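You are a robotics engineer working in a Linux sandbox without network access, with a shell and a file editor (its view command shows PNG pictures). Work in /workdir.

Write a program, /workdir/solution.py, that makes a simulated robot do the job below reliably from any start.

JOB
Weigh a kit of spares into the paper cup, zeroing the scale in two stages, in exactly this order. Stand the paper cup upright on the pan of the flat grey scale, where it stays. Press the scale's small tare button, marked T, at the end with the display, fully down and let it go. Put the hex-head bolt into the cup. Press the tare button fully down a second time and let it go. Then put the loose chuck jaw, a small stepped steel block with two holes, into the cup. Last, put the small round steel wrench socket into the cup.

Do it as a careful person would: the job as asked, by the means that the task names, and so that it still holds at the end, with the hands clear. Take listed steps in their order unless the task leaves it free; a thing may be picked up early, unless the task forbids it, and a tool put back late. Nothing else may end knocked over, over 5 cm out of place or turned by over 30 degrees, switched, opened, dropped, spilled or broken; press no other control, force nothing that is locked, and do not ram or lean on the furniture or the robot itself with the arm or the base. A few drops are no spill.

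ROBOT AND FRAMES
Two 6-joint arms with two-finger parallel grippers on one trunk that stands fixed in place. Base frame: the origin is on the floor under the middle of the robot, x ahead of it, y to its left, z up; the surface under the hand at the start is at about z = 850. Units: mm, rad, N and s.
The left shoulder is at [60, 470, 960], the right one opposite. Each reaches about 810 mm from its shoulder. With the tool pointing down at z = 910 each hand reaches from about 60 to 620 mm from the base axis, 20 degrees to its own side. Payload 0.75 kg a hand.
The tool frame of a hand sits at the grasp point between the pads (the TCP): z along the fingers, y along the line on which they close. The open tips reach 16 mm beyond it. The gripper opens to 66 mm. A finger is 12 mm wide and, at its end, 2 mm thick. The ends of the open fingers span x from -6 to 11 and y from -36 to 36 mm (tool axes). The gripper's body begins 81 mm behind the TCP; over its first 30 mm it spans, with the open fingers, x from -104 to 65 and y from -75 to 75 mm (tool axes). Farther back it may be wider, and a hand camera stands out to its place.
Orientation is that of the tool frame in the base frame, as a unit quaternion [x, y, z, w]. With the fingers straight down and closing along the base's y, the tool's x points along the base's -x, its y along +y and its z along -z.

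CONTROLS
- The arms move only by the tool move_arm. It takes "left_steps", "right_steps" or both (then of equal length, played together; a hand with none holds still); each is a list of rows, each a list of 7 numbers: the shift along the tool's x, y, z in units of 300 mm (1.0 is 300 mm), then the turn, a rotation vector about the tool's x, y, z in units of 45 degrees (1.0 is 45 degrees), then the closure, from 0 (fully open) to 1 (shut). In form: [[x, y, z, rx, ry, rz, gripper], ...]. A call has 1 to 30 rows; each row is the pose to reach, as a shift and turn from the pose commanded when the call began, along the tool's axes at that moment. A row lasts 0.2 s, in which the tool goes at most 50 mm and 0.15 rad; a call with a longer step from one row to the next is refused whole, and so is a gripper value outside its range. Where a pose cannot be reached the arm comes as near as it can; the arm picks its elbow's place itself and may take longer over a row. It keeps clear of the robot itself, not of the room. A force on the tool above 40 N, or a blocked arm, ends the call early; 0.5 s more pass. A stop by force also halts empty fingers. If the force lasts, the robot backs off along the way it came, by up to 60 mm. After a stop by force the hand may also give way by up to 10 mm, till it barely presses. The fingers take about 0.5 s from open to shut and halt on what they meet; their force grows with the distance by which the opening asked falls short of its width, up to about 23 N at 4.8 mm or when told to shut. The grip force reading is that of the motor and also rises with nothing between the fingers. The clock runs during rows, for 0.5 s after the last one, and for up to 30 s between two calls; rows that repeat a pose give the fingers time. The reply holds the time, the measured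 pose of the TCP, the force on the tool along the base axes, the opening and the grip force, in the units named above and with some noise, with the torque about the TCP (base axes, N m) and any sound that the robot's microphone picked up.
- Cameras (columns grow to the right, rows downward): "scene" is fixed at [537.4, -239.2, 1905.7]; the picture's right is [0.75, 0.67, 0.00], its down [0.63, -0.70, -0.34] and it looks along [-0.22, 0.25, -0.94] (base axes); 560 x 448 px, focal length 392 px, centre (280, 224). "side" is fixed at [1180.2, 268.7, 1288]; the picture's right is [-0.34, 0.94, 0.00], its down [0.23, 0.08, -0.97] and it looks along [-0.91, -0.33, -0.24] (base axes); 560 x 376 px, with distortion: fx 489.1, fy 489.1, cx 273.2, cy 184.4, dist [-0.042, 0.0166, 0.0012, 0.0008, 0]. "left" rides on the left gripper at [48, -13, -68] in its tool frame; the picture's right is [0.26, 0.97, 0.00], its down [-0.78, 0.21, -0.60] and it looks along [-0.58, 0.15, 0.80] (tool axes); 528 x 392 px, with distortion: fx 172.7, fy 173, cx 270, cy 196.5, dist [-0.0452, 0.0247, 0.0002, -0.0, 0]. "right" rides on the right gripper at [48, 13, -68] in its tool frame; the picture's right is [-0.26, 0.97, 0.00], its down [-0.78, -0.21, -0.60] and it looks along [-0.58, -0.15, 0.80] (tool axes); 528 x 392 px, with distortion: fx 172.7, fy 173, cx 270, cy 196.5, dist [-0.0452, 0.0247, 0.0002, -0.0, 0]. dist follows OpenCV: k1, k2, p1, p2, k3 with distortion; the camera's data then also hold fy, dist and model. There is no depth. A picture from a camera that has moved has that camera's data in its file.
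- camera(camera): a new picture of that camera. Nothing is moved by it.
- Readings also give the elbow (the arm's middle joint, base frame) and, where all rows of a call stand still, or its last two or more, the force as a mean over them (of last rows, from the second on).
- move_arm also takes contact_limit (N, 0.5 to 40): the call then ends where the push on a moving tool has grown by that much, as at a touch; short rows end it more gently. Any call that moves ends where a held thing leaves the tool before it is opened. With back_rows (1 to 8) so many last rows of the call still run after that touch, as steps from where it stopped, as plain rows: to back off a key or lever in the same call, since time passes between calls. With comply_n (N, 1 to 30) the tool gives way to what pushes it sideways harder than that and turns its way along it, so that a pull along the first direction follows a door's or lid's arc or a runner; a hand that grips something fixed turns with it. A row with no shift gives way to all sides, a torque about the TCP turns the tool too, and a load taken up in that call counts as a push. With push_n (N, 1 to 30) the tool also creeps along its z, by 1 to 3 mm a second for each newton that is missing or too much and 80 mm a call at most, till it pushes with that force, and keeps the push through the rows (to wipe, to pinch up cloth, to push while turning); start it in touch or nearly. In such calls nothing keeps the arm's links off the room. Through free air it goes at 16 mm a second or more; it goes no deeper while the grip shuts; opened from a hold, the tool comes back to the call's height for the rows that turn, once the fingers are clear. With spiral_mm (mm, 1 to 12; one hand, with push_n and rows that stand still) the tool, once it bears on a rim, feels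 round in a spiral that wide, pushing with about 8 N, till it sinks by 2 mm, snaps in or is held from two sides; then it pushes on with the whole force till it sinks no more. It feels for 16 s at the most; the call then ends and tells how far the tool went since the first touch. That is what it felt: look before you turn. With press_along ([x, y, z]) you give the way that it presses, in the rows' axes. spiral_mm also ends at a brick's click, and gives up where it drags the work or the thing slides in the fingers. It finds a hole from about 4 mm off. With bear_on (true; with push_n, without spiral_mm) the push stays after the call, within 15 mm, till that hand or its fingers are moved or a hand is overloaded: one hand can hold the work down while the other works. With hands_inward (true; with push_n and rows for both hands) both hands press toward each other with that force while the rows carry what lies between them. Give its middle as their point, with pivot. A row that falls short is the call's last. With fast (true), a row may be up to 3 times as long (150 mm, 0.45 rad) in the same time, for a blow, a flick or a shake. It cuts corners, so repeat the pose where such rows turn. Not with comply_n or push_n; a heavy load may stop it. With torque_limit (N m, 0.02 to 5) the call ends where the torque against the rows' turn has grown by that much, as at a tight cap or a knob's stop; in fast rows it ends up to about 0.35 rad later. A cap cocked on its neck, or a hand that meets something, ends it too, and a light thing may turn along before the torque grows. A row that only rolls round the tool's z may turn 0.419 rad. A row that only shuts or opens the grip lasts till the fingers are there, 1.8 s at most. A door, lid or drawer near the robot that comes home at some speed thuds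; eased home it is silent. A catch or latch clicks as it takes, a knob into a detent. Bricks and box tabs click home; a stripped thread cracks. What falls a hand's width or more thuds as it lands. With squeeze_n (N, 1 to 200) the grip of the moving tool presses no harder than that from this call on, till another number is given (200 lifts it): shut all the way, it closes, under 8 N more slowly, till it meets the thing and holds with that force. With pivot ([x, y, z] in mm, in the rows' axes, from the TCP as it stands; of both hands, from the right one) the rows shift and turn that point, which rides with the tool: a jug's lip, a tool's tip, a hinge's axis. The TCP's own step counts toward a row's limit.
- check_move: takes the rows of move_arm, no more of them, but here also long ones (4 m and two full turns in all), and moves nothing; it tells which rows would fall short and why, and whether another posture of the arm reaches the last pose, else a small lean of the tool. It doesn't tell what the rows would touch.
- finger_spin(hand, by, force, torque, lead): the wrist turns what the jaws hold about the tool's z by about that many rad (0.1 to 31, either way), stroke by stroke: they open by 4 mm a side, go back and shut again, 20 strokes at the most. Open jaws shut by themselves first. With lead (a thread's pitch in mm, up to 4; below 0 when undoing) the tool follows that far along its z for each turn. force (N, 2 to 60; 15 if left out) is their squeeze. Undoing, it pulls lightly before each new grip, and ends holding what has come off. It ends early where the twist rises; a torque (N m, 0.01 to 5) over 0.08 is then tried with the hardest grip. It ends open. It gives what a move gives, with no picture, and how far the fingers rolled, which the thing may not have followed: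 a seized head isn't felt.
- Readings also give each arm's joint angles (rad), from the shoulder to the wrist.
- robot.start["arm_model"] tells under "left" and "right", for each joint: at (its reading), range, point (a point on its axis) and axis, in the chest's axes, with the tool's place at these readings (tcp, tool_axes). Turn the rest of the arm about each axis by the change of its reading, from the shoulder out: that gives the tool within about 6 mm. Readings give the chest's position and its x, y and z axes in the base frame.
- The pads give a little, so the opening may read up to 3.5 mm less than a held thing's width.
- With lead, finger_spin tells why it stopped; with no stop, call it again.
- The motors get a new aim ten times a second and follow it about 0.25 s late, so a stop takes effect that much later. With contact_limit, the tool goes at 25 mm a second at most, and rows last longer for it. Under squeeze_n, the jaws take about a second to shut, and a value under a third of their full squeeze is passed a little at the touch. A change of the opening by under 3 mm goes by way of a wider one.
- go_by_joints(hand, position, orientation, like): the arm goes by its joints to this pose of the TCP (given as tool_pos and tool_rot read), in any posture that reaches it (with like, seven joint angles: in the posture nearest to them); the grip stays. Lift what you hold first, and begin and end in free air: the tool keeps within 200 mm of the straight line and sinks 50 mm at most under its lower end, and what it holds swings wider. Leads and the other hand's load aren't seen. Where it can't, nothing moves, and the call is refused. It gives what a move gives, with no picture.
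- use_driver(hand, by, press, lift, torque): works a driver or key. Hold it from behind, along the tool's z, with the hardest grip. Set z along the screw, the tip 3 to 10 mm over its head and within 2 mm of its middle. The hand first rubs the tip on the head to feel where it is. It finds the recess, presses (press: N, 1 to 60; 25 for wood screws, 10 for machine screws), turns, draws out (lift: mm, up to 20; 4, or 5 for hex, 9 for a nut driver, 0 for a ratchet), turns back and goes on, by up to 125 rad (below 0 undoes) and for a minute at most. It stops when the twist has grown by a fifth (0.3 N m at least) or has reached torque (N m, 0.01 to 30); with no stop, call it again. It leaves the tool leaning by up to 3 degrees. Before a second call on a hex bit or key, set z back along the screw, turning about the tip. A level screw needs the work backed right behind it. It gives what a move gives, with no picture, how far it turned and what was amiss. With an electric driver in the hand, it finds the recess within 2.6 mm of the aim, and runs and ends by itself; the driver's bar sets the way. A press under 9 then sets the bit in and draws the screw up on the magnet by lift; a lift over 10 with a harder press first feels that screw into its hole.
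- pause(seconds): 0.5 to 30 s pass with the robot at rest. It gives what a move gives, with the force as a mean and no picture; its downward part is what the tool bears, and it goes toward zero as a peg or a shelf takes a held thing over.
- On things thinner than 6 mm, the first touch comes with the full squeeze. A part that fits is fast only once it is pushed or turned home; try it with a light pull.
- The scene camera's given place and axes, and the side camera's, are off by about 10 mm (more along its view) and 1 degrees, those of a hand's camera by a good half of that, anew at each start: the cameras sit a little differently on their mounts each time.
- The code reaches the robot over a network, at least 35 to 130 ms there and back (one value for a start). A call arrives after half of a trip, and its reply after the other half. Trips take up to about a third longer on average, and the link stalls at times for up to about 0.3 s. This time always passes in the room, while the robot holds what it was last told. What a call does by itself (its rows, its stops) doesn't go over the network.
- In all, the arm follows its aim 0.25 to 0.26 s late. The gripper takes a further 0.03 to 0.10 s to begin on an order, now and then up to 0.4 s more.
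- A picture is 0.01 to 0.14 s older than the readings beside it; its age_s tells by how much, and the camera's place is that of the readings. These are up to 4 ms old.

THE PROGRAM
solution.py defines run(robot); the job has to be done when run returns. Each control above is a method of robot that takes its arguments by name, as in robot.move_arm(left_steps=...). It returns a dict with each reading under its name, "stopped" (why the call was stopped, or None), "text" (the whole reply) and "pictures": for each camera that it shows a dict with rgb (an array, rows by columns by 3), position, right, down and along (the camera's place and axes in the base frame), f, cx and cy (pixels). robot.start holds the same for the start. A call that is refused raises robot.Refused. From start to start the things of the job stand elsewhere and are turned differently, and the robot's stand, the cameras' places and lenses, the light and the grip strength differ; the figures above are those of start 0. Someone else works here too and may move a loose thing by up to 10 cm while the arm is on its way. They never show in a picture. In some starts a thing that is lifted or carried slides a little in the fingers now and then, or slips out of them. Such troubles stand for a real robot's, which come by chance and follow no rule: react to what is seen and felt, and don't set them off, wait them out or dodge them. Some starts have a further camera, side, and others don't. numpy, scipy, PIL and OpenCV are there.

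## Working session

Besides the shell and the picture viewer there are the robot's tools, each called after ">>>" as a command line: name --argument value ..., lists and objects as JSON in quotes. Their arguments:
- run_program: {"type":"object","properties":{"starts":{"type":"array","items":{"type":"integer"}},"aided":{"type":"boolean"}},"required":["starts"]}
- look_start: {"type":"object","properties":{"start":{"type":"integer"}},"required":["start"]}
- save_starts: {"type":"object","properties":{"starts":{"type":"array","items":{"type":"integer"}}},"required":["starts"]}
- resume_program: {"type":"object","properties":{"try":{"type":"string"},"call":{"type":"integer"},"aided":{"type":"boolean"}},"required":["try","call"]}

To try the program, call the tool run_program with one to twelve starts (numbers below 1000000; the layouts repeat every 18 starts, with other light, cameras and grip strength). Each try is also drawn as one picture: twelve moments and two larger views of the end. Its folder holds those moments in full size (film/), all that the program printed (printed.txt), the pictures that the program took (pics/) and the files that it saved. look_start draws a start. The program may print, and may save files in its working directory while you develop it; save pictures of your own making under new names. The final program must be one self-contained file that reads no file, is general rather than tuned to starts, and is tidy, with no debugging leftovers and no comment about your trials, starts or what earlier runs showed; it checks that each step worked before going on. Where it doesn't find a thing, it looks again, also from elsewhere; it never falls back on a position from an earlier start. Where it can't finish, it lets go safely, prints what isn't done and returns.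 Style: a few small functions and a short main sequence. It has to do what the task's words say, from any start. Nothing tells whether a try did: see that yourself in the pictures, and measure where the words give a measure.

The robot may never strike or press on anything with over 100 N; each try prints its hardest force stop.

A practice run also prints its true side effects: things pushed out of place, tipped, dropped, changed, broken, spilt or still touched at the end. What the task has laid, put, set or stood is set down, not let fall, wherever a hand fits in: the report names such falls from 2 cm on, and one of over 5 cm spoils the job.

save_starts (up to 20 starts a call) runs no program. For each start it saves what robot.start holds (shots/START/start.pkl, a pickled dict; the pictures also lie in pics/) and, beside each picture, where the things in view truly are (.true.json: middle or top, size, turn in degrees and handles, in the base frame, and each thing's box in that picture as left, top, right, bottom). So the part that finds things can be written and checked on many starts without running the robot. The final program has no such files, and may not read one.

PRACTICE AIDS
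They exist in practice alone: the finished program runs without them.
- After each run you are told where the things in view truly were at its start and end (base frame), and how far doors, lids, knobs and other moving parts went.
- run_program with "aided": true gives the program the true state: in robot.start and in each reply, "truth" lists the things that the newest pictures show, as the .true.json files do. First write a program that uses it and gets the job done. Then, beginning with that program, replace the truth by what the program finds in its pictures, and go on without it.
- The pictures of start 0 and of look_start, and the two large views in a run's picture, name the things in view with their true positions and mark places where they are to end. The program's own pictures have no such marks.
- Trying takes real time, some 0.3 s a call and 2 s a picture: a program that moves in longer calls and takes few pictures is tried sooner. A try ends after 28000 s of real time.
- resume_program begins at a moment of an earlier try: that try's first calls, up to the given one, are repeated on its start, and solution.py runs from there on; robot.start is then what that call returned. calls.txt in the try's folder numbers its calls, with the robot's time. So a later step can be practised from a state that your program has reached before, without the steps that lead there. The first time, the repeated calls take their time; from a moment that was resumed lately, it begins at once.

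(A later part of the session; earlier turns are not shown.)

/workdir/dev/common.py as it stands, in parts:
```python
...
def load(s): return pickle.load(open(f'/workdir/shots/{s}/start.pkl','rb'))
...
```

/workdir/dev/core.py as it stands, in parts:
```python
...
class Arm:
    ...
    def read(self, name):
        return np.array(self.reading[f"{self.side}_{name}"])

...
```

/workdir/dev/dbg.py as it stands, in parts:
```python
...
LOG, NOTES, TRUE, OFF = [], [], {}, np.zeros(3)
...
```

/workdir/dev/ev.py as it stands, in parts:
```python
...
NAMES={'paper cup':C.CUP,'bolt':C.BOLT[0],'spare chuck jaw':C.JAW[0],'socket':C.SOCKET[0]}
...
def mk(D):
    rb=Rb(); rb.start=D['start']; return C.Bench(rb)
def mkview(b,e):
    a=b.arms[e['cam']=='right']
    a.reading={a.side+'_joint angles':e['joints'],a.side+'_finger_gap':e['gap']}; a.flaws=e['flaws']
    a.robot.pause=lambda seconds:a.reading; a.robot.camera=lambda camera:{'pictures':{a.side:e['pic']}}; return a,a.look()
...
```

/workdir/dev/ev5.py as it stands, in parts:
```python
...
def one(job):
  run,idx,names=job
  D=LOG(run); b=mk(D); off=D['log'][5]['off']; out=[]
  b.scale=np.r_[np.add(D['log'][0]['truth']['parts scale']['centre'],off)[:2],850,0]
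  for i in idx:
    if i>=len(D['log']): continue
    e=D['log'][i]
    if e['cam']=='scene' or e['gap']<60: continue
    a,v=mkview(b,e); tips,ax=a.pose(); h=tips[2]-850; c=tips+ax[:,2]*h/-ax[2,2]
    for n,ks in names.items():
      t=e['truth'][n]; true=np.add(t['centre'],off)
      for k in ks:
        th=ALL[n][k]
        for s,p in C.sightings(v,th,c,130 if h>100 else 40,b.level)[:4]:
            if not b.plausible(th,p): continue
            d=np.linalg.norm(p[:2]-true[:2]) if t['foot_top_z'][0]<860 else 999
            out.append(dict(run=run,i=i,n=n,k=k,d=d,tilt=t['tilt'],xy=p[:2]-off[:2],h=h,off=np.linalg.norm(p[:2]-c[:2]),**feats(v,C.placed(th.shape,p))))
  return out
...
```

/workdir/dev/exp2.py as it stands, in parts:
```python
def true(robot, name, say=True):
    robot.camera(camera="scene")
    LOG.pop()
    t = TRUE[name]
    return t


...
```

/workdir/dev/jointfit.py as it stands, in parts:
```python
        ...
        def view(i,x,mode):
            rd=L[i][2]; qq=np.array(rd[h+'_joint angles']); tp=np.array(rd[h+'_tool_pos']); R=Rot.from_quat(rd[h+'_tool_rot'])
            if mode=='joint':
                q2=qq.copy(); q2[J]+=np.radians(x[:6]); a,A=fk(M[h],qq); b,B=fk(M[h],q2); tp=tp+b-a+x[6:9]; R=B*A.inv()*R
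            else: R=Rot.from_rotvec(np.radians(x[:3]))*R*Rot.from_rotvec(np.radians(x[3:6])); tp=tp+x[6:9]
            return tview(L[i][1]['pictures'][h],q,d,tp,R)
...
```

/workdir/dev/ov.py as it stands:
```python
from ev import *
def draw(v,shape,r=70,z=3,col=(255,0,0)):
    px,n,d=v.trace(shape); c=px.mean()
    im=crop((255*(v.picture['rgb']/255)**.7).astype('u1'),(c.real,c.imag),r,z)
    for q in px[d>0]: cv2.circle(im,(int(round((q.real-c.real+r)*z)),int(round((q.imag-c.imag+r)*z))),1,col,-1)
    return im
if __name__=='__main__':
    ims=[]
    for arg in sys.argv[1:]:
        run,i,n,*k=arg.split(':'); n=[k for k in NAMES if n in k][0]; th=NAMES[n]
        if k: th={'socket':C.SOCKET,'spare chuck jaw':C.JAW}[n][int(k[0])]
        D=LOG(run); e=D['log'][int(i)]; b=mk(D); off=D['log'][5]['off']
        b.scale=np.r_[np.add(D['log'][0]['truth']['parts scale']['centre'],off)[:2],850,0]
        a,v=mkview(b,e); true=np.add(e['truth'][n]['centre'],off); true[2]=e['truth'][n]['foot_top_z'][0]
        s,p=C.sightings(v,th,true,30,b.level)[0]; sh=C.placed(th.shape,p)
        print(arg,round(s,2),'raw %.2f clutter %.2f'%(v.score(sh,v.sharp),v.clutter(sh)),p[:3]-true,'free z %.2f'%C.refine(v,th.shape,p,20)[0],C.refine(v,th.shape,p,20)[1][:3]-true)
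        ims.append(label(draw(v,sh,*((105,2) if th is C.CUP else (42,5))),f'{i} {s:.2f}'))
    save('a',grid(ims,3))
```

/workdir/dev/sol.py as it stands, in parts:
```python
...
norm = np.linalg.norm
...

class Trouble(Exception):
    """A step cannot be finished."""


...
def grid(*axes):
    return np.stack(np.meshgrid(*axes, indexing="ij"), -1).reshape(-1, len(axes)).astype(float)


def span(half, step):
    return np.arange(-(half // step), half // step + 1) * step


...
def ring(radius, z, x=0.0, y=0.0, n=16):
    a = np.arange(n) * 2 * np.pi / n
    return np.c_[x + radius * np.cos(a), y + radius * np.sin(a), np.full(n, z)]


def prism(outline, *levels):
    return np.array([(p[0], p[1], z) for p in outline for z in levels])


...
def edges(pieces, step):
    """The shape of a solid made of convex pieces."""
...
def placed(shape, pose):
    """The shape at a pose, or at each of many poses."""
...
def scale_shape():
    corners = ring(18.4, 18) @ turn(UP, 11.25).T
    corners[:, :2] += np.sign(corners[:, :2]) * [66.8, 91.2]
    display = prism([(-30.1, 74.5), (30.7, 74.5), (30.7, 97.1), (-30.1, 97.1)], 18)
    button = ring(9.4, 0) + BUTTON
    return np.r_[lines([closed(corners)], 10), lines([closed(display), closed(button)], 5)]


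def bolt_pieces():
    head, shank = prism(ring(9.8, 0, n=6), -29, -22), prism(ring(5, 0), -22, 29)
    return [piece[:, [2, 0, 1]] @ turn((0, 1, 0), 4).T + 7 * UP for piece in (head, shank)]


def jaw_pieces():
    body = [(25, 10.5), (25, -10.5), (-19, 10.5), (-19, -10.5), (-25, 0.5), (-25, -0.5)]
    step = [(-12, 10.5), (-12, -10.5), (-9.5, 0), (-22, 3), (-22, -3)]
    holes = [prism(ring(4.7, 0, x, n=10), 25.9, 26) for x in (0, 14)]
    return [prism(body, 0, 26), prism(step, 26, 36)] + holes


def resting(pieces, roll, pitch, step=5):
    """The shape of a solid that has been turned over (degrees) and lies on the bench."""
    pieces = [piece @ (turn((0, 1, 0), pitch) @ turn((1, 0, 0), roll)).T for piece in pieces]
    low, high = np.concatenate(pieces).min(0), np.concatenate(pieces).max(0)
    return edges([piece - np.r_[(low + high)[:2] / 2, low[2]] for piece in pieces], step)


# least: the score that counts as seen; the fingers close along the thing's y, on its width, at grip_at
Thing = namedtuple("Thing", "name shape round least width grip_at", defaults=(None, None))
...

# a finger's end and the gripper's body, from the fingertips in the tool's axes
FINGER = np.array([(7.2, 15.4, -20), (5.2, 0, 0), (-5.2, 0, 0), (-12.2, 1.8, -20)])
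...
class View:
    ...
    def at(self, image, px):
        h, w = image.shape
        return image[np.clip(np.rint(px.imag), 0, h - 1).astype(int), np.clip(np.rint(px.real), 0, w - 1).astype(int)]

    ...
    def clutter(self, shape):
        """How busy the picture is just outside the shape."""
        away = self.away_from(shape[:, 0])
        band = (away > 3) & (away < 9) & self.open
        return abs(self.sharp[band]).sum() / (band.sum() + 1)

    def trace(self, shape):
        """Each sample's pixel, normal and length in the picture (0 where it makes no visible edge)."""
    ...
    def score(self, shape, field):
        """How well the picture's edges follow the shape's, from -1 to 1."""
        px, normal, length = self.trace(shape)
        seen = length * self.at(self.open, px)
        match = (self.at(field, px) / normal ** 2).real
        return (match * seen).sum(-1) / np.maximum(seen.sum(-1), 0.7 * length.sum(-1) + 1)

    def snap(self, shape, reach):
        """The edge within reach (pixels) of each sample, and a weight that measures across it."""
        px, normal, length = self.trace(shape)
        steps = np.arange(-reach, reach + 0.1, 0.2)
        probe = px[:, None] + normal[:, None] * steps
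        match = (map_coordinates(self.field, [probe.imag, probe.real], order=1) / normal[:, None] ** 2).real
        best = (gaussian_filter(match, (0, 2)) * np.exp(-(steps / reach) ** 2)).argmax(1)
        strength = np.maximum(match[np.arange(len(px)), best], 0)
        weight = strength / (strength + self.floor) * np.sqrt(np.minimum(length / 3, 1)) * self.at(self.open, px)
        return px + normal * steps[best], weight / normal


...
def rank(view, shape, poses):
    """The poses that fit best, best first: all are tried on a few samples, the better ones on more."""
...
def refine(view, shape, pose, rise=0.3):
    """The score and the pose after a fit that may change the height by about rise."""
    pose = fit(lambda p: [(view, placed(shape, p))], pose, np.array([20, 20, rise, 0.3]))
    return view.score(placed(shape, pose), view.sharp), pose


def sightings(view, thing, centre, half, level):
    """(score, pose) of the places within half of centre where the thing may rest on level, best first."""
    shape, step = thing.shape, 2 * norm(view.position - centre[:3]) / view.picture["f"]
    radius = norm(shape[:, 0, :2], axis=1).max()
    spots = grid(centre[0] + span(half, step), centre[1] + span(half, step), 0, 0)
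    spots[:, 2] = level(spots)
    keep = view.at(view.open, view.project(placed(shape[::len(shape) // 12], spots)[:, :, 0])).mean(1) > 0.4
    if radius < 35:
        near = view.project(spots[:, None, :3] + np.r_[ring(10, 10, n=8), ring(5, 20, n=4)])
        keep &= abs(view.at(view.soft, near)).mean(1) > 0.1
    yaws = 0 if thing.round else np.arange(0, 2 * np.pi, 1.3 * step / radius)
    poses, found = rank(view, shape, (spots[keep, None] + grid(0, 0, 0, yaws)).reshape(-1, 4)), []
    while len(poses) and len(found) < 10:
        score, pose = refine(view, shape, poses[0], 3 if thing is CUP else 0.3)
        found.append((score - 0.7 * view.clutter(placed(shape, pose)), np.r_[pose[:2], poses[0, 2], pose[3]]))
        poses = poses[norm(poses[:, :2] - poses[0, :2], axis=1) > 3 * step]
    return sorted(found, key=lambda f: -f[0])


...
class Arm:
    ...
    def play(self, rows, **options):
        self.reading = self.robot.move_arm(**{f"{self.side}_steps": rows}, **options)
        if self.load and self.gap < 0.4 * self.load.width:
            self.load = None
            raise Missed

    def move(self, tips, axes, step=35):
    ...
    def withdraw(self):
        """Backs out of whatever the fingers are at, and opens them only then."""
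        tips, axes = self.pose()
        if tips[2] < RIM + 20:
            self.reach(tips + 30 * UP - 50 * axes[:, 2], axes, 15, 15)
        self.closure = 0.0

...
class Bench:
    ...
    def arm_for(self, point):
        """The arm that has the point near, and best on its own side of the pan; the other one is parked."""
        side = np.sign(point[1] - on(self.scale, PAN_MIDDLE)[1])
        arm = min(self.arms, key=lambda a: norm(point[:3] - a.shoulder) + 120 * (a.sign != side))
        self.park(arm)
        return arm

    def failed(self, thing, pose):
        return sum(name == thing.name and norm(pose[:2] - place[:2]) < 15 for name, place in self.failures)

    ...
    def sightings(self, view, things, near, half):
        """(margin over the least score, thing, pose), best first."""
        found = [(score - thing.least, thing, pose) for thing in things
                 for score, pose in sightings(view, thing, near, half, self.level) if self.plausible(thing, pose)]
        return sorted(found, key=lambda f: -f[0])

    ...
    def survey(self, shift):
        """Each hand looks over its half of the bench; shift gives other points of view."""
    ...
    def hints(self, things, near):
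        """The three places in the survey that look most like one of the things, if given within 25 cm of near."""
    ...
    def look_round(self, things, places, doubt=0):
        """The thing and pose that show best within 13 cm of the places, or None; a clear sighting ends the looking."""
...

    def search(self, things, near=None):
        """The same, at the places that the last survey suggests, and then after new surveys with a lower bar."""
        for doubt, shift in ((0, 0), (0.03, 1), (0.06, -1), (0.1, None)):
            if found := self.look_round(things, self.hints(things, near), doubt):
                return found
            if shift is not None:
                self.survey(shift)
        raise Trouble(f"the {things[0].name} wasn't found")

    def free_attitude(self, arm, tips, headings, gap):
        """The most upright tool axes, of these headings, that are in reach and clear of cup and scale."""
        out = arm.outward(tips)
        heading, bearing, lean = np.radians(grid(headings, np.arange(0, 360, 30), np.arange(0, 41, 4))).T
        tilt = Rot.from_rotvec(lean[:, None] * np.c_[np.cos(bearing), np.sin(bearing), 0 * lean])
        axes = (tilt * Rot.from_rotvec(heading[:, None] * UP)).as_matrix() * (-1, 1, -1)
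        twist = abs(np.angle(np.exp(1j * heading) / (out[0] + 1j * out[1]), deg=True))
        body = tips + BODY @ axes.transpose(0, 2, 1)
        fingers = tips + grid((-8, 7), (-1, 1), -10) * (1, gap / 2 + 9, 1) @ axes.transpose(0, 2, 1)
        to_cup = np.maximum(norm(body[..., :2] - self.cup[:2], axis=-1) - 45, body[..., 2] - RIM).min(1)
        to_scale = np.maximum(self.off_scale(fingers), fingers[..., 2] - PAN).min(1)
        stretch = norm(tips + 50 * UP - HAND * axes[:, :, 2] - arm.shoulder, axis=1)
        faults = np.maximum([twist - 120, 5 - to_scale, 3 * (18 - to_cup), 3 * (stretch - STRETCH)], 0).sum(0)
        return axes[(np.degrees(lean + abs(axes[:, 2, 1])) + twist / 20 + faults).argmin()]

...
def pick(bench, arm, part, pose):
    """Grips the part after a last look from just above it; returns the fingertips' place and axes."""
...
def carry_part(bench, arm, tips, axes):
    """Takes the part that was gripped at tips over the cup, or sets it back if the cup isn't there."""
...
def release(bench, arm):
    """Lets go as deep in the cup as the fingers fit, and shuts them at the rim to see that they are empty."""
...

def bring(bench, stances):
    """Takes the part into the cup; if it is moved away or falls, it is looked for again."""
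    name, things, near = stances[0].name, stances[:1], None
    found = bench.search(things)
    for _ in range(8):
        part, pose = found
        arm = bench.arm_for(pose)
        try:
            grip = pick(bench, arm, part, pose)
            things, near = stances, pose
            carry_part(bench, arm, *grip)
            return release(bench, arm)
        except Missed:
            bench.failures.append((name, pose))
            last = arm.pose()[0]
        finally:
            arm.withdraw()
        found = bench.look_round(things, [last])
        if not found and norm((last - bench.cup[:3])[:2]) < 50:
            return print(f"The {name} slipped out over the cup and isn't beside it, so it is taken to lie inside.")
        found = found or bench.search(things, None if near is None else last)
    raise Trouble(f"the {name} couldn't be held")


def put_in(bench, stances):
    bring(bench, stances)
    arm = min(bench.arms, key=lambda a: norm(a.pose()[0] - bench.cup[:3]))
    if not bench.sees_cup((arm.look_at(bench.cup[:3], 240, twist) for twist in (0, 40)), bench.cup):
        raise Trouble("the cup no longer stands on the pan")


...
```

View /workdir/view/a.png

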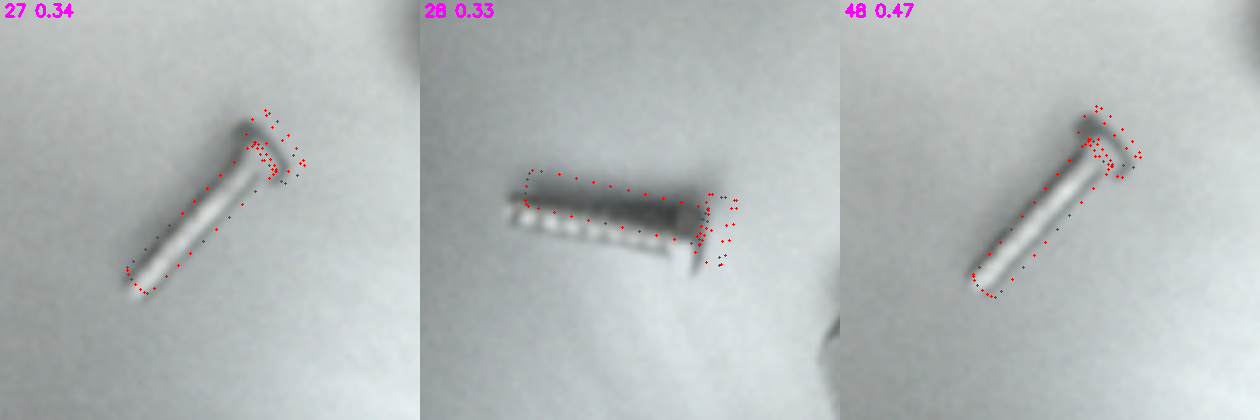

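```bash
cd /workdir/dev; cat > ev6.py <<'E'
import pickle,numpy as np,collections
np.set_printoptions(suppress=True,linewidth=220,precision=2)
R=pickle.load(open('r5.pkl','rb'))
for name,f in (('now',lambda r:r['raw']-.7*r['cl']),('side',lambda r:r['raw']-.7*r['cl']-r['side']),('dirn',lambda r:r['raw']-.7*r['cl']-r['dirn']),('both.7',lambda r:r['raw']-.7*r['cl']-.7*(r['dirn']+r['side'])),('both,cl.4',lambda r:r['raw']-.4*r['cl']-.7*(r['dirn']+r['side']))):
  print(name)
  for n,ks,lying in (('bolt',[0],0),('spare chuck jaw',[0],0),('spare chuck jaw',[1,2,4],1),('socket',[0],0),('socket',[1],1)):
    H=collections.defaultdict(lambda:-1);F=collections.defaultdict(lambda:-1)
    for r in R:
        if r['n']!=n or r['k'] not in ks: continue
        k=r['run'],r['i']
        if r['d']<15:
            if (r['tilt']>45)==lying and r['off']<100: H[k]=max(H[k],f(r))
        elif r['d']>40: F[k]=max(F[k],f(r))
    h=np.sort(list(H.values())); ff=np.sort(list(F.values()))[::-1]
    print(' ',n[-6:],lying,len(h),'true',np.percentile(h,[0,15,30,50]),'false',ff[[0,1,3,7]])
E
python3 ev6.py; cat > t10.py <<'E'
from ov import *
import time
for arg in sys.argv[1:]:
    run,i,n=arg.split(':'); n=[k for k in NAMES if n in k][0]; th=NAMES[n]
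    D=LOG(run); e=D['log'][int(i)]; b=mk(D); off=D['log'][5]['off']
    b.scale=np.r_[np.add(D['log'][0]['truth']['parts scale']['centre'],off)[:2],850,0]
    a,v=mkview(b,e); true=np.add(e['truth'][n]['centre'],off); true[2]=850
    s,p=C.sightings(v,th,true,30,b.level)[0]; t=time.time()
    P=p+C.grid(C.span(7,1),C.span(7,1),0,C.span(.1,.033)); sc=v.score(C.placed(th.shape,P),v.sharp); q=P[sc.argmax()]
    s2,p2=C.refine(v,th.shape,q)
    print(arg,'raw %.2f grid %.2f refined %.2f'%(v.score(C.placed(th.shape,p),v.sharp),sc.max(),s2),(p-np.r_[true,0])[:2],(q-p),(p2-q),'%.2fs'%(time.time()-t))
E
python3 t10.py 017_start44:27:bolt 017_start44:28:bolt 017_start44:29:bolt 017_start44:48:bolt 014_start44:27:bolt 013_start39:13:bolt 013_start39:14:bolt 013_start47:27:bolt 013_start47:37:socket 013_start47:53:socket 014_start42:35:jaw
```

```text
now
  bolt 0 19 true [0.39 0.5  0.53 0.56] false [0.51 0.4  0.35 0.29]
  ck jaw 0 19 true [0.46 0.53 0.57 0.62] false [0.32 0.25 0.24 0.22]
  ck jaw 1 5 true [0.34 0.36 0.39 0.46] false [0.49 0.48 0.47 0.44]
  socket 0 15 true [0.19 0.31 0.54 0.65] false [0.35 0.35 0.32 0.31]
  socket 1 26 true [0.24 0.38 0.42 0.45] false [0.66 0.59 0.48 0.35]
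side
  bolt 0 19 true [0.2  0.28 0.36 0.41] false [0.49 0.31 0.27 0.19]
  ck jaw 0 19 true [0.31 0.41 0.45 0.53] false [0.2  0.17 0.13 0.08]
  ck jaw 1 5 true [0.14 0.19 0.24 0.35] false [0.35 0.34 0.32 0.24]
  socket 0 15 true [0.04 0.18 0.36 0.6 ] false [0.3  0.29 0.24 0.2 ]
  socket 1 26 true [0.1  0.28 0.34 0.37] false [0.61 0.54 0.4  0.16]
dirn
  bolt 0 19 true [0.07 0.12 0.21 0.34] false [0.28 0.25 0.19 0.17]
  ck jaw 0 19 true [0.38 0.42 0.49 0.53] false [0.24 0.23 0.2  0.13]
  ck jaw 1 5 true [0.15 0.24 0.33 0.42] false [0.19 0.18 0.18 0.13]
  socket 0 15 true [0.1  0.22 0.39 0.59] false [0.3  0.29 0.25 0.21]
  socket 1 26 true [0.17 0.28 0.33 0.37] false [0.62 0.57 0.38 0.13]
both.7
  bolt 0 19 true [0.03 0.08 0.15 0.31] false [0.26 0.19 0.15 0.11]
  ck jaw 0 19 true [0.29 0.36 0.43 0.49] false [0.19 0.12 0.11 0.02]
  ck jaw 1 5 true [0.11 0.15 0.21 0.35] false [0.16 0.16 0.12 0.09]
  socket 0 15 true [0.01 0.15 0.32 0.58] false [0.29 0.24 0.21 0.17]
  socket 1 26 true [0.12 0.25 0.31 0.34] false [0.6  0.53 0.36 0.03]
both,cl.4
  bolt 0 19 true [0.05 0.11 0.18 0.35] false [0.31 0.29 0.2  0.17]
  ck jaw 0 19 true [0.38 0.41 0.5  0.56] false [0.25 0.23 0.21 0.1 ]
  ck jaw 1 5 true [0.15 0.2  0.27 0.41] false [0.21 0.21 0.2  0.15]
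  socket 0 15 true [0.03 0.26 0.35 0.66] false [0.42 0.41 0.36 0.3 ]
  socket 1 26 true [0.21 0.34 0.36 0.41] false [0.64 0.59 0.42 0.13]
017_start44:27:bolt raw 0.38 grid 0.60 refined 0.49 [-3.95  4.15] [ 2. -3.  0.  0.] [-0.24  2.8  -0.01  0.09] 0.34s
017_start44:28:bolt raw 0.41 grid 0.46 refined 0.44 [-9.24 -0.9 ] [ 7.   -3.    0.   -0.03] [-0.6   0.15 -0.01 -0.02] 0.28s
017_start44:29:bolt raw 0.42 grid 0.43 refined 0.26 [ 2.95 -0.93] [-1.   -1.    0.   -0.03] [-4.04  1.91  0.   -0.1 ] 0.23s
017_start44:48:bolt raw 0.51 grid 0.61 refined 0.54 [-1.99  2.92] [ 0.   -3.    0.   -0.07] [-0.44  1.38 -0.01  0.02] 0.25s
014_start44:27:bolt raw 0.54 grid 0.67 refined 0.63 [-2.67  1.87] [ 0.   -2.    0.   -0.07] [ 0.08  0.98 -0.01  0.04] 0.21s
013_start39:13:bolt raw 0.73 grid 0.78 refined 0.73 [-5.38  2.22] [0. 1. 0. 0.] [ 0.04 -0.98 -0.01  0.  ] 0.24s
013_start39:14:bolt raw 0.64 grid 0.70 refined 0.70 [-0.73 -0.85] [-1.    0.    0.   -0.07] [-1.   -0.36 -0.   -0.  ] 0.24s
013_start47:27:bolt raw 0.43 grid 0.51 refined 0.43 [-3.79 -2.78] [0.   0.   0.   0.07] [ 0.05  0.05  0.   -0.07] 0.22s
013_start47:37:socket raw 0.46 grid 0.65 refined 0.49 [-6.07  1.13] [ 3. -1.  0.  0.] [-2.79  0.97  0.01  0.01] 0.17s
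013_start47:53:socket raw 0.48 grid 0.51 refined 0.51 [-3.72  1.34] [ 2.   -1.    0.    0.07] [-1.69  0.31 -0.01  0.16] 0.14s
014_start42:35:jaw raw 0.61 grid 0.64 refined 0.61 [-2.81  1.77] [-1.    0.    0.    0.03] [ 1.   -0.01  0.16 -0.03] 0.13s
```

```bash
cd /workdir/dev; cp sol.py sol_017.py; python3 - <<'E'
s=open('sol.py').read()
def rep(a,b):
    global s
    assert s.count(a)==1,(s.count(a),a)
    s=s.replace(a,b)
rep('''    def snap(self, shape, reach):''','''    def bias(self, shape):
        """How much of the score is owed to edges of one direction alone, as along a seam."""
        px, normal, length = self.trace(shape)
        match, share = (self.at(self.sharp, px) / normal ** 2).real, length / length.sum()
        return abs((match - match @ share) * normal ** 2 @ share)

    def snap(self, shape, reach):''')
rep('''        score, pose = refine(view, shape, poses[0], 3 if thing is CUP else 0.3)
        found.append((score - 0.7 * view.clutter(placed(shape, pose)), np.r_[pose[:2], poses[0, 2], pose[3]]))
''','''        scores = view.score(placed(shape, poses[0] + nudges), view.sharp)
        score, pose = refine(view, shape, poses[0] + nudges[scores.argmax()], 3 if thing is CUP else 0.3)
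        outline = placed(shape, pose)
        score = max(score, scores.max()) - 0.7 * view.clutter(outline) - thing.boxy * view.bias(outline)
        found.append((score, np.r_[pose[:2], poses[0, 2], pose[3]]))
''')
rep('''    poses, found = rank(view''','''    nudges = grid(span(2, 0.5), span(2, 0.5), 0, 0 if thing.round else span(0.5, 0.5) / radius) * step
    poses, found = rank(view''')
a=s.index("# least: the score"); b=s.index("# a finger's end")
s=s[:a]+'''# least: the score that counts as seen; boxy: easily taken for a straight edge;
# the fingers close along the thing's y, on its width, at grip_at
Thing = namedtuple("Thing", "name shape least width grip_at round boxy", defaults=(None, None, False, False))
SCALE = Thing("scale", scale_shape(), 0.25)
CUP = Thing("paper cup", edges([np.r_[ring(29.3, 0, n=32), ring(45.2, 114, n=32)]], 12), 0.3, 2, round=True)

# each part as it stands, and then as it may lie after a fall
BOLT = [Thing("bolt", edges(bolt_pieces(), 5), 0.38, 10, (-3, 0, 4))]
JAW = [Thing("chuck jaw", resting(jaw_pieces(), 0, 0), 0.33, 21, (-1, 0, 12)),
       Thing("chuck jaw", resting(jaw_pieces(), 90, 0), 0.3, 27, (2, 5, 7), boxy=True),
       Thing("chuck jaw", resting(jaw_pieces(), -90, 0), 0.3, 27, (2, -5, 7), boxy=True),
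       Thing("chuck jaw", resting(jaw_pieces(), 180, 15), 0.3, 21, (0, 0, 16), boxy=True),
       Thing("chuck jaw", resting(jaw_pieces(), 0, 90), 0.3, 21, (-4, 0, 24), boxy=True)]
SOCKET = [Thing("socket", resting([prism(ring(10, 0, n=20), 0, 14)], 0, 0, 4), 0.4, 23, (0, 0, 10), round=True),
          Thing("socket", resting([prism(ring(10, 0, n=20), 0, 14)], 0, 90, 4), 0.35, 23, (0, 0, 7), boxy=True)]

'''+s[b:]
open('sol.py','w').write(s)
E
sed -i "s/out.append(dict(run=run,/out.append(dict(s=s,run=run,/" ev5.py; sed -i "s/^for name,f in (.*/for name,f in (('old',lambda r:r['raw']-.7*r['cl']),('new',lambda r:r['s'])):/" ev6.py; time OMP_NUM_THREADS=1 python3 ev5.py && python3 ev6.py
```

```text
1935
old
  bolt 0 19 true [0.37 0.5  0.53 0.58] false [0.48 0.35 0.32 0.3 ]
  ck jaw 0 19 true [0.42 0.52 0.56 0.61] false [0.31 0.28 0.25 0.24]
  ck jaw 1 5 true [0.33 0.35 0.39 0.46] false [0.48 0.47 0.46 0.42]
  socket 0 15 true [0.2  0.31 0.51 0.62] false [0.33 0.33 0.32 0.31]
  socket 1 26 true [0.17 0.41 0.43 0.44] false [0.64 0.6  0.49 0.35]
new
  bolt 0 19 true [0.37 0.51 0.55 0.59] false [0.54 0.49 0.44 0.39]
  ck jaw 0 19 true [0.46 0.54 0.57 0.61] false [0.32 0.29 0.28 0.26]
  ck jaw 1 5 true [0.22 0.27 0.33 0.45] false [0.27 0.25 0.21 0.19]
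  socket 0 15 true [0.21 0.34 0.57 0.65] false [0.41 0.37 0.34 0.34]
  socket 1 26 true [0.21 0.32 0.38 0.43] false [0.63 0.58 0.48 0.19]
real	6m31.218s
user	12m45.232s
sys	0m1.581s
```

```bash
cd /workdir/dev; python3 - <<'E'
s=open('sol.py').read()
def rep(a,b):
    global s
    assert s.count(a)==1,(s.count(a),a)
    s=s.replace(a,b)
rep('''        scores = view.score(placed(shape, poses[0] + nudges), view.sharp)
        score, pose = refine(view, shape, poses[0] + nudges[scores.argmax()], 3 if thing is CUP else 0.3)
        outline = placed(shape, pose)
        score = max(score, scores.max()) - 0.7 * view.clutter(outline) - thing.boxy * view.bias(outline)
''','''        score, pose = refine(view, shape, poses[0], 3 if thing is CUP else 0.3)
        score -= 0.7 * view.clutter(placed(shape, pose)) + thing.boxy * view.bias(placed(shape, pose))
''')
rep('''    nudges = grid(span(2, 0.5), span(2, 0.5), 0, 0 if thing.round else span(0.5, 0.5) / radius) * step
''','')
rep("length / length.sum()","length / (length.sum() + 1)")
rep("norm(pose[:2] - place[:2]) < 15 for","norm(pose[:2] - place[:2]) < 20 for")
a=s.index("    def search(self"); b=s.index("    def free_attitude(self")
s=s[:a]+'''    def search(self, things, near=None, surveys=3):
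        """The same, at the places that the last survey suggests, and then after new surveys with a lower bar."""
        for made in range(surveys + 1):
            if made:
                self.survey((0, 1, -1)[made - 1])
            if found := self.look_round(things, self.hints(things, near), 0.05 * max(made - 1, 0)):
                return found
        raise Trouble(f"the {things[0].name} wasn't found")

'''+s[b:]
a=s.index("def bring("); b=s.index("def put_in(")
s=s[:a]+'''def bring(bench, stances):
    """Takes the part into the cup; if it is moved away or falls, it is looked for again."""
    name, things, lost, over_cup = stances[0].name, stances[:1], None, False
    try:
        found = bench.search(things)
        for _ in range(8):
            part, pose = found
            arm = bench.arm_for(pose)
            try:
                carry_part(bench, arm, *pick(bench, arm, part, pose))
                return release(bench, arm)
            except Slipped:
                things, lost, bench.views = stances, arm.pose()[0], []
                over_cup = norm((lost - bench.cup[:3])[:2]) < 70
            except Missed:
                bench.failures.append((name, pose))
            finally:
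                arm.withdraw()
            found = (bench.look_round(things, [pose if lost is None else lost])
                     or bench.search(things, lost, 1 if over_cup else 3))
        raise Trouble(f"the {name} couldn't be held")
    except Trouble:
        if not over_cup:
            raise
        print(f"The {name} slipped out over the cup and isn't on the bench, so it is taken to lie inside.")


'''+s[b:]
rep('''class Trouble(Exception):''','''class Slipped(Missed):
    """What was carried has left the fingers."""


class Trouble(Exception):''')
rep('''            self.load = None
            raise Missed
''','''            self.load = None
            raise Slipped
''')
open('sol.py','w').write(s)
E
grep -n "def carry_part" -A45 sol.py | head -5
```

```text
714:def carry_part(bench, arm, tips, axes):
715-    """Takes the part that was gripped at tips over the cup, or sets it back if the cup isn't there."""
716-    arm.reach(tips + 60 * UP, axes, 15, 15)
717-    arm.rise(CLEAR)
718-    if not bench.sees_cup((hover(bench, arm, height) for height in (45, 90)), bench.cup):
```

```bash
cd /workdir/dev; python3 - <<'E'
s=open('sol.py').read()
a='''                carry_part(bench, arm, *pick(bench, arm, part, pose))
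'''
b='''                grip, over_cup = pick(bench, arm, part, pose), False
                carry_part(bench, arm, *grip)
'''
assert a in s
open('sol.py','w').write(s.replace(a,b))
E
cd ..; cat dev/sol.py dev/dbg.py > solution.py; echo 'FAKE.update({"bolt":3,"chuck jaw":4}); FRACTION=0.8' >> solution.py
```

```text
(no output)
```

>>> run_program --starts '[44,49,50]' --aided true

```text
start 44: the program ran to its end; ended at 773 s after 353 calls; force stops 0; side effects: none; picture: runs/018_start44/film.png
truly, at the start (base frame, mm): paper cup middle [381.0, 287.0, 906.0], turned -126.0 degrees; parts scale pan top [400.0, -41.0, 868.0], turned -180.0 degrees; parts scale tare button middle [345.0, 63.0, 869.0], slid to -0.0 (shut 0.0, open 2.0); bolt middle [533.0, -172.0, 859.0], turned -27.0 degrees; spare chuck jaw middle [267.0, -128.0, 868.0], turned -22.0 degrees; socket middle [330.0, -253.0, 864.0], turned -131.0 degrees; parts scale middle [400.0, -23.0, 859.0], turned -180.0 degrees; left table drawer middle [382.0, 90.0, 726.0], slid to 0.0 (shut 0.0, open 320.0)
truly, at the end (base frame, mm): paper cup middle [404.0, -19.0, 924.0], turned -151.0 degrees; parts scale pan top [400.0, -41.0, 868.0], turned 180.0 degrees; parts scale tare button middle [345.0, 63.0, 869.0], slid to -0.0 (shut 0.0, open 2.0); bolt middle [428.0, -59.0, 874.0], turned 33.0 degrees; spare chuck jaw middle [404.0, -21.0, 891.0], turned 52.0 degrees; socket middle [408.0, -16.0, 912.0], turned -127.0 degrees; raw casting middle [565.0, 404.0, 898.0], turned -87.0 degrees; red-marked casting middle [564.0, 541.0, 898.0], turned -92.0 degrees
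truly, parts that move: parts scale tare button slides from 0 (shut) to 2 (open) mm: -0 at the start, -0 to 2 on the way, -0 at the end; left table drawer slides from 0 (shut) to 320 (open) mm: 0 at the start, 0 to 0 on the way, 0 at the end; right table drawer slides from 0 (shut) to 320 (open) mm: 0 at the start, 0 to 0 on the way, 0 at the end; left machine door slides from 0 (shut) to 555 (open) mm: 555 at the start, 555 to 555 on the way, 555 at the end
The bolt slipped out over the cup and isn't on the bench, so it is taken to lie inside.
The chuck jaw slipped out over the cup and isn't on the bench, so it is taken to lie inside.

start 49: the program ran to its end; ended at 519 s after 323 calls; force stops 0; side effects: none; picture: runs/018_start49/film.png
truly, at the start (base frame, mm): paper cup middle [382.0, 317.0, 906.0], turned -7.0 degrees; parts scale pan top [426.0, 32.0, 868.0], turned 180.0 degrees; parts scale tare button middle [371.0, 136.0, 869.0], slid to -0.0 (shut 0.0, open 2.0); bolt middle [419.0, -115.0, 859.0], turned -155.0 degrees; spare chuck jaw middle [451.0, -183.0, 868.0], turned 80.0 degrees; socket middle [384.0, -208.0, 864.0], turned 142.0 degrees; parts scale middle [426.0, 50.0, 859.0], turned 180.0 degrees
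truly, at the end (base frame, mm): paper cup middle [389.0, 47.0, 924.0], turned -58.0 degrees; parts scale pan top [426.0, 32.0, 868.0], turned 180.0 degrees; parts scale tare button middle [371.0, 136.0, 869.0], slid to -0.0 (shut 0.0, open 2.0); bolt middle [388.0, 48.0, 887.0], turned -159.0 degrees; spare chuck jaw middle [387.0, 45.0, 906.0], turned 58.0 degrees; socket middle [374.0, 38.0, 927.0], turned 144.0 degrees; raw casting middle [591.0, 477.0, 898.0], turned -87.0 degrees; hex key middle [576.0, -500.0, 852.0], turned -78.0 degrees
truly, parts that move: parts scale tare button slides from 0 (shut) to 2 (open) mm: -0 at the start, -0 to 2 on the way, -0 at the end; left table drawer slides from 0 (shut) to 320 (open) mm: 0 at the start, 0 to 0 on the way, 0 at the end; right table drawer slides from 0 (shut) to 320 (open) mm: 0 at the start, 0 to 0 on the way, 0 at the end

start 50: the program ran to its end; ended at 518 s after 308 calls; force stops 0; side effects: none; picture: runs/018_start50/film.png
truly, at the start (base frame, mm): paper cup middle [324.0, 192.0, 906.0], turned 175.0 degrees; parts scale pan top [400.0, -28.0, 868.0], turned 180.0 degrees; parts scale tare button middle [345.0, 76.0, 869.0], slid to -0.0 (shut 0.0, open 2.0); bolt middle [501.0, -247.0, 859.0], turned -18.0 degrees; spare chuck jaw middle [319.0, -284.0, 868.0], turned 169.0 degrees; socket middle [385.0, -331.0, 864.0], turned -2.0 degrees; parts scale middle [400.0, -10.0, 859.0], turned 180.0 degrees; left table drawer middle [382.0, 90.0, 726.0], slid to 0.0 (shut 0.0, open 320.0)
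truly, at the end (base frame, mm): paper cup middle [397.0, -32.0, 924.0], turned 172.0 degrees; parts scale pan top [400.0, -28.0, 868.0], turned 180.0 degrees; parts scale tare button middle [345.0, 76.0, 869.0], slid to -0.0 (shut 0.0, open 2.0); bolt middle [398.0, -32.0, 886.0], turned 37.0 degrees; spare chuck jaw middle [395.0, -37.0, 912.0], turned -130.0 degrees; socket middle [385.0, -39.0, 932.0], turned 20.0 degrees; raw casting middle [565.0, 417.0, 898.0], turned -87.0 degrees; red-marked casting middle [564.0, 554.0, 898.0], turned -92.0 degrees; hex key middle [550.0, -560.0, 852.0], turned -78.0 degrees
truly, parts that move: parts scale tare button slides from 0 (shut) to 2 (open) mm: -0 at the start, -0 to 2 on the way, -0 at the end; left table drawer slides from 0 (shut) to 320 (open) mm: 0 at the start, 0 to 0 on the way, 0 at the end; right table drawer slides from 0 (shut) to 320 (open) mm: 0 at the start, 0 to 0 on the way, 0 at the end
The chuck jaw slipped out over the cup and isn't on the bench, so it is taken to lie inside.
```

```bash
cd /workdir; python3 dev/s.py 018 | sed -E 's/[0-9]+\[[0-9]\]:(none|-?\.[012][0-9])(\(F[^)]*\))? //g' | cut -c1-1100; for r in 44 49 50; do grep -E "TRUE|MISSED|FAKE|SURVEY|real" runs/018_start$r/notes.txt | tail -8 | cut -c1-70; done
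```

```text
018_start44 S:.67 SURVEY 0 23:.71 24:.69 g3.4 <cup 404,-39,924 t0> 25:.67 STAN| panel0.82[2 -1 3] g0.0 click PRES| 27:.46 28:.31 29:.42 30:none(F.05[211. 44.]) 31:none(F.06[195. 71.]) 32:none(F.20[227. 76.]) 33:none(F.29[23. 295.]) 34:none(F.14[181. 284.]) 35:none(F.21[184. 249.]) !reach#139 36:.58 g8.4 FAKESLIP bolt ! #152 ['heard: thud']#152 MISSED in carry_part #152 <cup 399,-19,924 t0> <olt 427,-52,874 t120> 37:.23 38:.29 39:.03(F.06[386. 51.]) SURVEY 0 52:.14(F.19[363. 79.]) 53:.29 54:.23(F.15[367. 69.]) 55:none(F.28[226. 11.]) 56:none(F.11[315. 42.]) 57:none(F.19[227. 74.]) 58:.72 PUT_| panel0.84[2 -1 2] g0.0 click PRES| 60:.53 61:.54 g20.2 FAKESLIP chuck jaw ! #251 ['heard: thud']#251 MISSED in carry_part #251 <cup 404,-19,924 t0> <olt 428,-59,874 t120> <jaw 404,-21,891 t0> 62:none(F.29[392. 63.]) 63:-.06(F.30[40. 63.]) 63[3]:-.34(F.22[391. 62.]) 64:none(F.22[394. 69.]) SURVEY 0 77:none(F.31[391. 62.]) 77[4]:none(F.27 

018_start49 S:.60(F.31[60. 184.]) SURVEY 0 23:.70 24:.64 g1.9 <cup 402,8,924 t0> 25:.65 STAN| panel0.88[-1 -3 2] g0.0 click PRES| 27:.59 28:.48 g8.5 FAKESLIP bolt ! #125 ['heard: thud']#125 MISSED in carry_part #125 <olt 406,-136,856 t120> 29:.64 30:.55 g8.1 <olt 397,4,1036 t116> 31:.65 g0.0 !reach#151 <olt 402,8,887 t103> 32:.52 PUT_| panel0.87[-1 -4 2] g0.0 click PRES| SURVEY 0 46:.68 47:.71 g20.4 FAKESLIP chuck jaw ! #223 ['heard: thud']#223 MISSED in carry_part #223 <cup 387,48,924 t0> <olt 387,50,888 t102> <jaw 483,-112,860 t90> 48:none(F.16[368. -52.]) 48[1]:.46 48[2]:.46 !reach#227 49[2]:.37 g24.4 <jaw 403,0,1034 t88> 50:.42 g0.0 <jaw 387,45,906 t69> 51:.51 PUT_| SURVEY 0 64:.77 65:.63 g24.8 <ket 385,48,1033 t25> 66:none(F.16[44. 99.]) 66:.70 g0.0 <ket 374,38,927 t28> 67:.57 PUT_| real 898 cpu 172 

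018_start50 S:.70 SURVEY 0 23:.57 24:.62 g2.2 <cup 399,-29,924 t0> 25:.59 STAN| panel0.80[1 2 4] g0.0 click PRES| 27:.70 28:.59 g8.4 FAKESLIP bolt ! #125 ['heard: thud']#125 MISSED in carry_part #125 <olt 508,-179,856 t120> 29:.61 30:.57 g8.4 <olt 401,-37,1032 t119> 31:.71 g0.0 !reach#154 <olt 399,-29,887 t124> 32:.60 PUT_| panel0.78[1 1 3] g0.0 click PRES| SURVEY 0 46:.62 47:.46 g20.2 FAKESLIP chuck jaw MISSED in carry_part #226 <cup 397,-32,924 t0> <olt 398,-32,886 t122> <jaw 396,-37,911 t9> 48:.12(F.34[403. 74.]) 49:-.11(F.30[386. 72.]) 49[3]:-.42(F.28[39. 72.]) 50:none(F.27[306. 64.]) SURVEY 0 63:.70 PUT_| 64:.84 65:.66 g23.0 <ket 395,-42,1033 t12> 66:.66 g0.0 !reach#304 <ket 385,-39,932 t8> 67:.57 PUT_| real 958 cpu 233 

MISSED in carry_part #251
  TRUE er cup [404, -19, 924] yaw -151 tilt 0 z [868, 980]
  TRUE bolt [428, -59, 874] yaw 33 tilt 120 z [857, 890]
  TRUE ck jaw [404, -21, 891] yaw 52 tilt 0 z [873, 909]
SURVEY 0
  TRUE socket [402, -21, 1037] yaw -128 tilt 13 z [1020, 1054]
  TRUE socket [408, -16, 912] yaw -127 tilt 0 z [898, 926]
real 1380 cpu 367
  TRUE bolt [387, 50, 888] yaw -161 tilt 102 z [865, 910]
  TRUE ck jaw [483, -112, 860] yaw 0 tilt 90 z [850, 871]
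  TRUE ck jaw [403, 0, 1034] yaw 56 tilt 88 z [1015, 1053]
  TRUE ck jaw [387, 45, 906] yaw 58 tilt 69 z [883, 930]
SURVEY 0
  TRUE socket [385, 48, 1033] yaw 156 tilt 25 z [1015, 1051]
  TRUE socket [374, 38, 927] yaw 144 tilt 28 z [906, 947]
real 898 cpu 172
MISSED in carry_part #226
  TRUE er cup [397, -32, 924] yaw 173 tilt 0 z [868, 980]
  TRUE bolt [398, -32, 886] yaw 37 tilt 122 z [868, 903]
  TRUE ck jaw [396, -37, 911] yaw -130 tilt 9 z [889, 933]
SURVEY 0
  TRUE socket [395, -42, 1033] yaw 20 tilt 12 z [1016, 1050]
  TRUE socket [385, -39, 932] yaw 20 tilt 8 z [915, 948]
real 958 cpu 233
```

```bash
cd /workdir; sed -n '/^def find_scale/,$p' dev/sol.py; awk 'length>125' dev/sol.py; python3 -m pyflakes dev/sol.py 2>&1 | head
```

```text
def find_scale(bench):
    """Finds the scale, from above or else from a hand, and calibrates both arms on it."""
    middle = np.array([420, 0, BENCH])
    for arm in (None, *bench.arms):
        bench.park()
        view = arm.look_at(middle, 360) if arm else View(bench.robot.camera(camera="scene")["pictures"]["scene"])
        for score, pose in sightings(view, SCALE, middle, 240, lambda points: BENCH)[:1]:
            bench.scale = pose
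            if score > SCALE.least and all(bench.park(a) or a.calibrate(pose) for a in bench.arms):
                return
    raise Trouble("the scale wasn't found")


def pinch(arm, foot, lean):
    """Fingertips and axes that pinch the cup's wall, at the side as seen from the shoulder."""
    out = arm.outward(foot)
    axes = turn(out, -7) @ arm.attitude(foot, 0, lean)
    return foot + (CUP_HEIGHT - 9) * UP + 42 * np.cross(UP, out) + 4 * out + 9 * axes[:, 2], axes


def carry_cup(bench, arm, pose, goal):
    """Takes the cup by its rim and sets it down at the goal."""
    lean = max(arm.lean_for(pinch(arm, foot + 25 * UP, 0)[0]) for foot in (goal, pose[:3]))
    tips, axes = pinch(arm, pose[:3], lean)
    above = tips + 10 * UP - 20 * arm.outward(tips)
    arm.move(above - 115 * axes[:, 2], axes)
    pose = bench.confirm((arm.look_from(above - back * axes[:, 2], axes) for back in (80, 130)), CUP, pose, 20)
    tips, axes = pinch(arm, pose[:3], lean)
    arm.closure = 0.5
    if not arm.lower(tips, axes, (50, 30, 12)):
        raise Missed
    arm.take(CUP)
    arm.reach(tips + (PAN + 20 - pose[2]) * UP, axes, 6, 15)
    tips, axes = pinch(arm, goal, lean)
    arm.reach(tips + 20 * UP, axes, 10, 20)
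    arm.lower(tips - UP, axes, (10,))
    arm.grip(40)


def stand_cup(bench):
    bench.survey(0)
    found = bench.search([CUP])
    for _ in range(6):
        _, pose = found
        arm, goal = bench.arm_for(pose), bench.pan_spot()
        try:
            carry_cup(bench, arm, pose, goal)
        except Missed:
            bench.failures.append((CUP.name, pose))
        last = arm.pose()[0]
        arm.withdraw()
        if norm((last - goal)[:2]) < 100 and bench.sees_cup((arm.look_at(goal, 260, t, 25) for t in (0, 40)), goal, 0):
            return
        found = bench.look_round([CUP], [last]) or bench.search([CUP])
    raise Trouble("the cup couldn't be stood on the pan")


def push(arm, button, axes):
    """Pushes with shut fingers till the button clicks, and once more so that it is fully down."""
    arm.grip(0)
    for height in (35, 18, 10):
        arm.move(button + height * UP, axes, 15)
    clicked = False
    for _ in range(7):
        arm.move(button - 2 * UP, axes, 8)
        if clicked:
            break
        clicked = "click" in arm.reading["text"]
    arm.withdraw()
    return clicked


def press_tare(bench):
    panel = SCALE.shape[SCALE.shape[:, 0, 1] > 50]
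    for attempt in range(3):
        button = on(bench.scale, BUTTON)
        arm = bench.arm_for(button)
        axes = bench.free_attitude(arm, button, np.arange(0, 360, 15), 0)
        arm.reach(button - 190 * axes[:, 2], axes, 25)
        arm.move(button - (70 + 30 * attempt) * axes[:, 2], axes)
        view = arm.look()
        poses = bench.scale + grid(span(16, 1.5), span(16, 1.5), span(6, 6), 0)
        score, pose = refine(view, panel, rank(view, panel, poses)[0], 5)
        clicked = score > 0.3 and push(arm, on(pose, BUTTON), axes)
        arm.reach(button - 170 * axes[:, 2], axes, 15)
        if clicked:
            return
        bench.follow_scale(arm.look_at(bench.scale[:3], 280))
    raise Trouble("the tare button wasn't found or didn't click")


def grasp(bench, arm, part, pose):
    """Fingertips and axes that grip the part, a little lower after each failure there."""
    tips = on(pose, part.grip_at) - 2.5 * bench.failed(part, pose) * UP
    headings = np.degrees(pose[3]) + np.arange(0, 360, 15 if part.round else 180)
    return tips, bench.free_attitude(arm, tips, headings, part.width + 20)


def pick(bench, arm, part, pose):
    """Grips the part after a last look from just above it; returns the fingertips' place and axes."""
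    tips, axes = grasp(bench, arm, part, pose)
    arm.move(tips + 90 * UP - 60 * axes[:, 2], axes)
    views = (arm.look_from(tips + 55 * UP - back * axes[:, 2], axes) for back in (0, 35))
    tips, axes = grasp(bench, arm, part, bench.confirm(views, part, pose, 20))
    arm.closure = 1 - (part.width + 20) / 66
    if not arm.lower(tips, axes, (40, 25, 10)):
        raise Missed
    arm.take(part, 7)
    return tips, axes


def hover(bench, arm, height):
    """A view from right above the cup."""
    tips = bench.cup[:3] + (CUP_HEIGHT + height) * UP
    return arm.look_from(tips, arm.upright(tips))


def carry_part(bench, arm, tips, axes):
    """Takes the part that was gripped at tips over the cup, or sets it back if the cup isn't there."""
    arm.reach(tips + 60 * UP, axes, 15, 15)
    arm.rise(CLEAR)
    if not bench.sees_cup((hover(bench, arm, height) for height in (45, 90)), bench.cup):
        arm.reach(np.r_[tips[:2], CLEAR], arm.upright(tips + (CLEAR - BENCH) * UP), 15)
        arm.lower(tips, axes, (60, 30, 10))
        arm.grip(arm.gap + 20)
        raise Trouble("the cup no longer stands on the pan")


def release(bench, arm):
    """Lets go as deep in the cup as the fingers fit, and shuts them at the rim to see that they are empty."""
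    rim = bench.cup[:3] + CUP_HEIGHT * UP
    axes, gap = arm.upright(rim), arm.gap
    for wider in (7, 16):
        depth = (59.5 - 0.75 * (gap + wider)) * (1 - arm.lean_for(rim) / 70)
        arm.lower(rim - depth * UP, axes, (depth + 20, depth - 10, 10))
        arm.grip(gap + wider)
        arm.reach(rim, axes, 8, 15)
        arm.grip(0)
        if arm.gap < 3:
            return
    arm.grip(50)


def bring(bench, stances):
    """Takes the part into the cup; if it is moved away or falls, it is looked for again."""
    name, things, lost, over_cup = stances[0].name, stances[:1], None, False
    try:
        found = bench.search(things)
        for _ in range(8):
            part, pose = found
            arm = bench.arm_for(pose)
            try:
                grip, over_cup = pick(bench, arm, part, pose), False
                carry_part(bench, arm, *grip)
                return release(bench, arm)
            except Slipped:
                things, lost, bench.views = stances, arm.pose()[0], []
                over_cup = norm((lost - bench.cup[:3])[:2]) < 70
            except Missed:
                bench.failures.append((name, pose))
            finally:
                arm.withdraw()
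            found = (bench.look_round(things, [pose if lost is None else lost])
                     or bench.search(things, lost, 1 if over_cup else 3))
        raise Trouble(f"the {name} couldn't be held")
    except Trouble:
        if not over_cup:
            raise
        print(f"The {name} slipped out over the cup and isn't on the bench, so it is taken to lie inside.")


def put_in(bench, stances):
    bring(bench, stances)
    arm = min(bench.arms, key=lambda a: norm(a.pose()[0] - bench.cup[:3]))
    if not bench.sees_cup((arm.look_at(bench.cup[:3], 240, twist) for twist in (0, 40)), bench.cup):
        raise Trouble("the cup no longer stands on the pan")


def run(robot):
    bench = Bench(robot)
    steps = [("find the scale", find_scale),
             ("stand the cup on the pan", stand_cup),
             ("tare", press_tare),
             ("put in the bolt", put_in, BOLT),
             ("tare again", press_tare),
             ("put in the chuck jaw", put_in, JAW),
             ("put in the socket", put_in, SOCKET)]
    try:
        while steps:
            _, step, *things = steps[0]
            step(bench, *things)
            steps.pop(0)
    except (Trouble, robot.Refused) as why:
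        print(f"Stopped: {why}. Not done: {', '.join(step[0] for step in steps)}.")
    bench.park()
python3.13: No module named pyflakes
```

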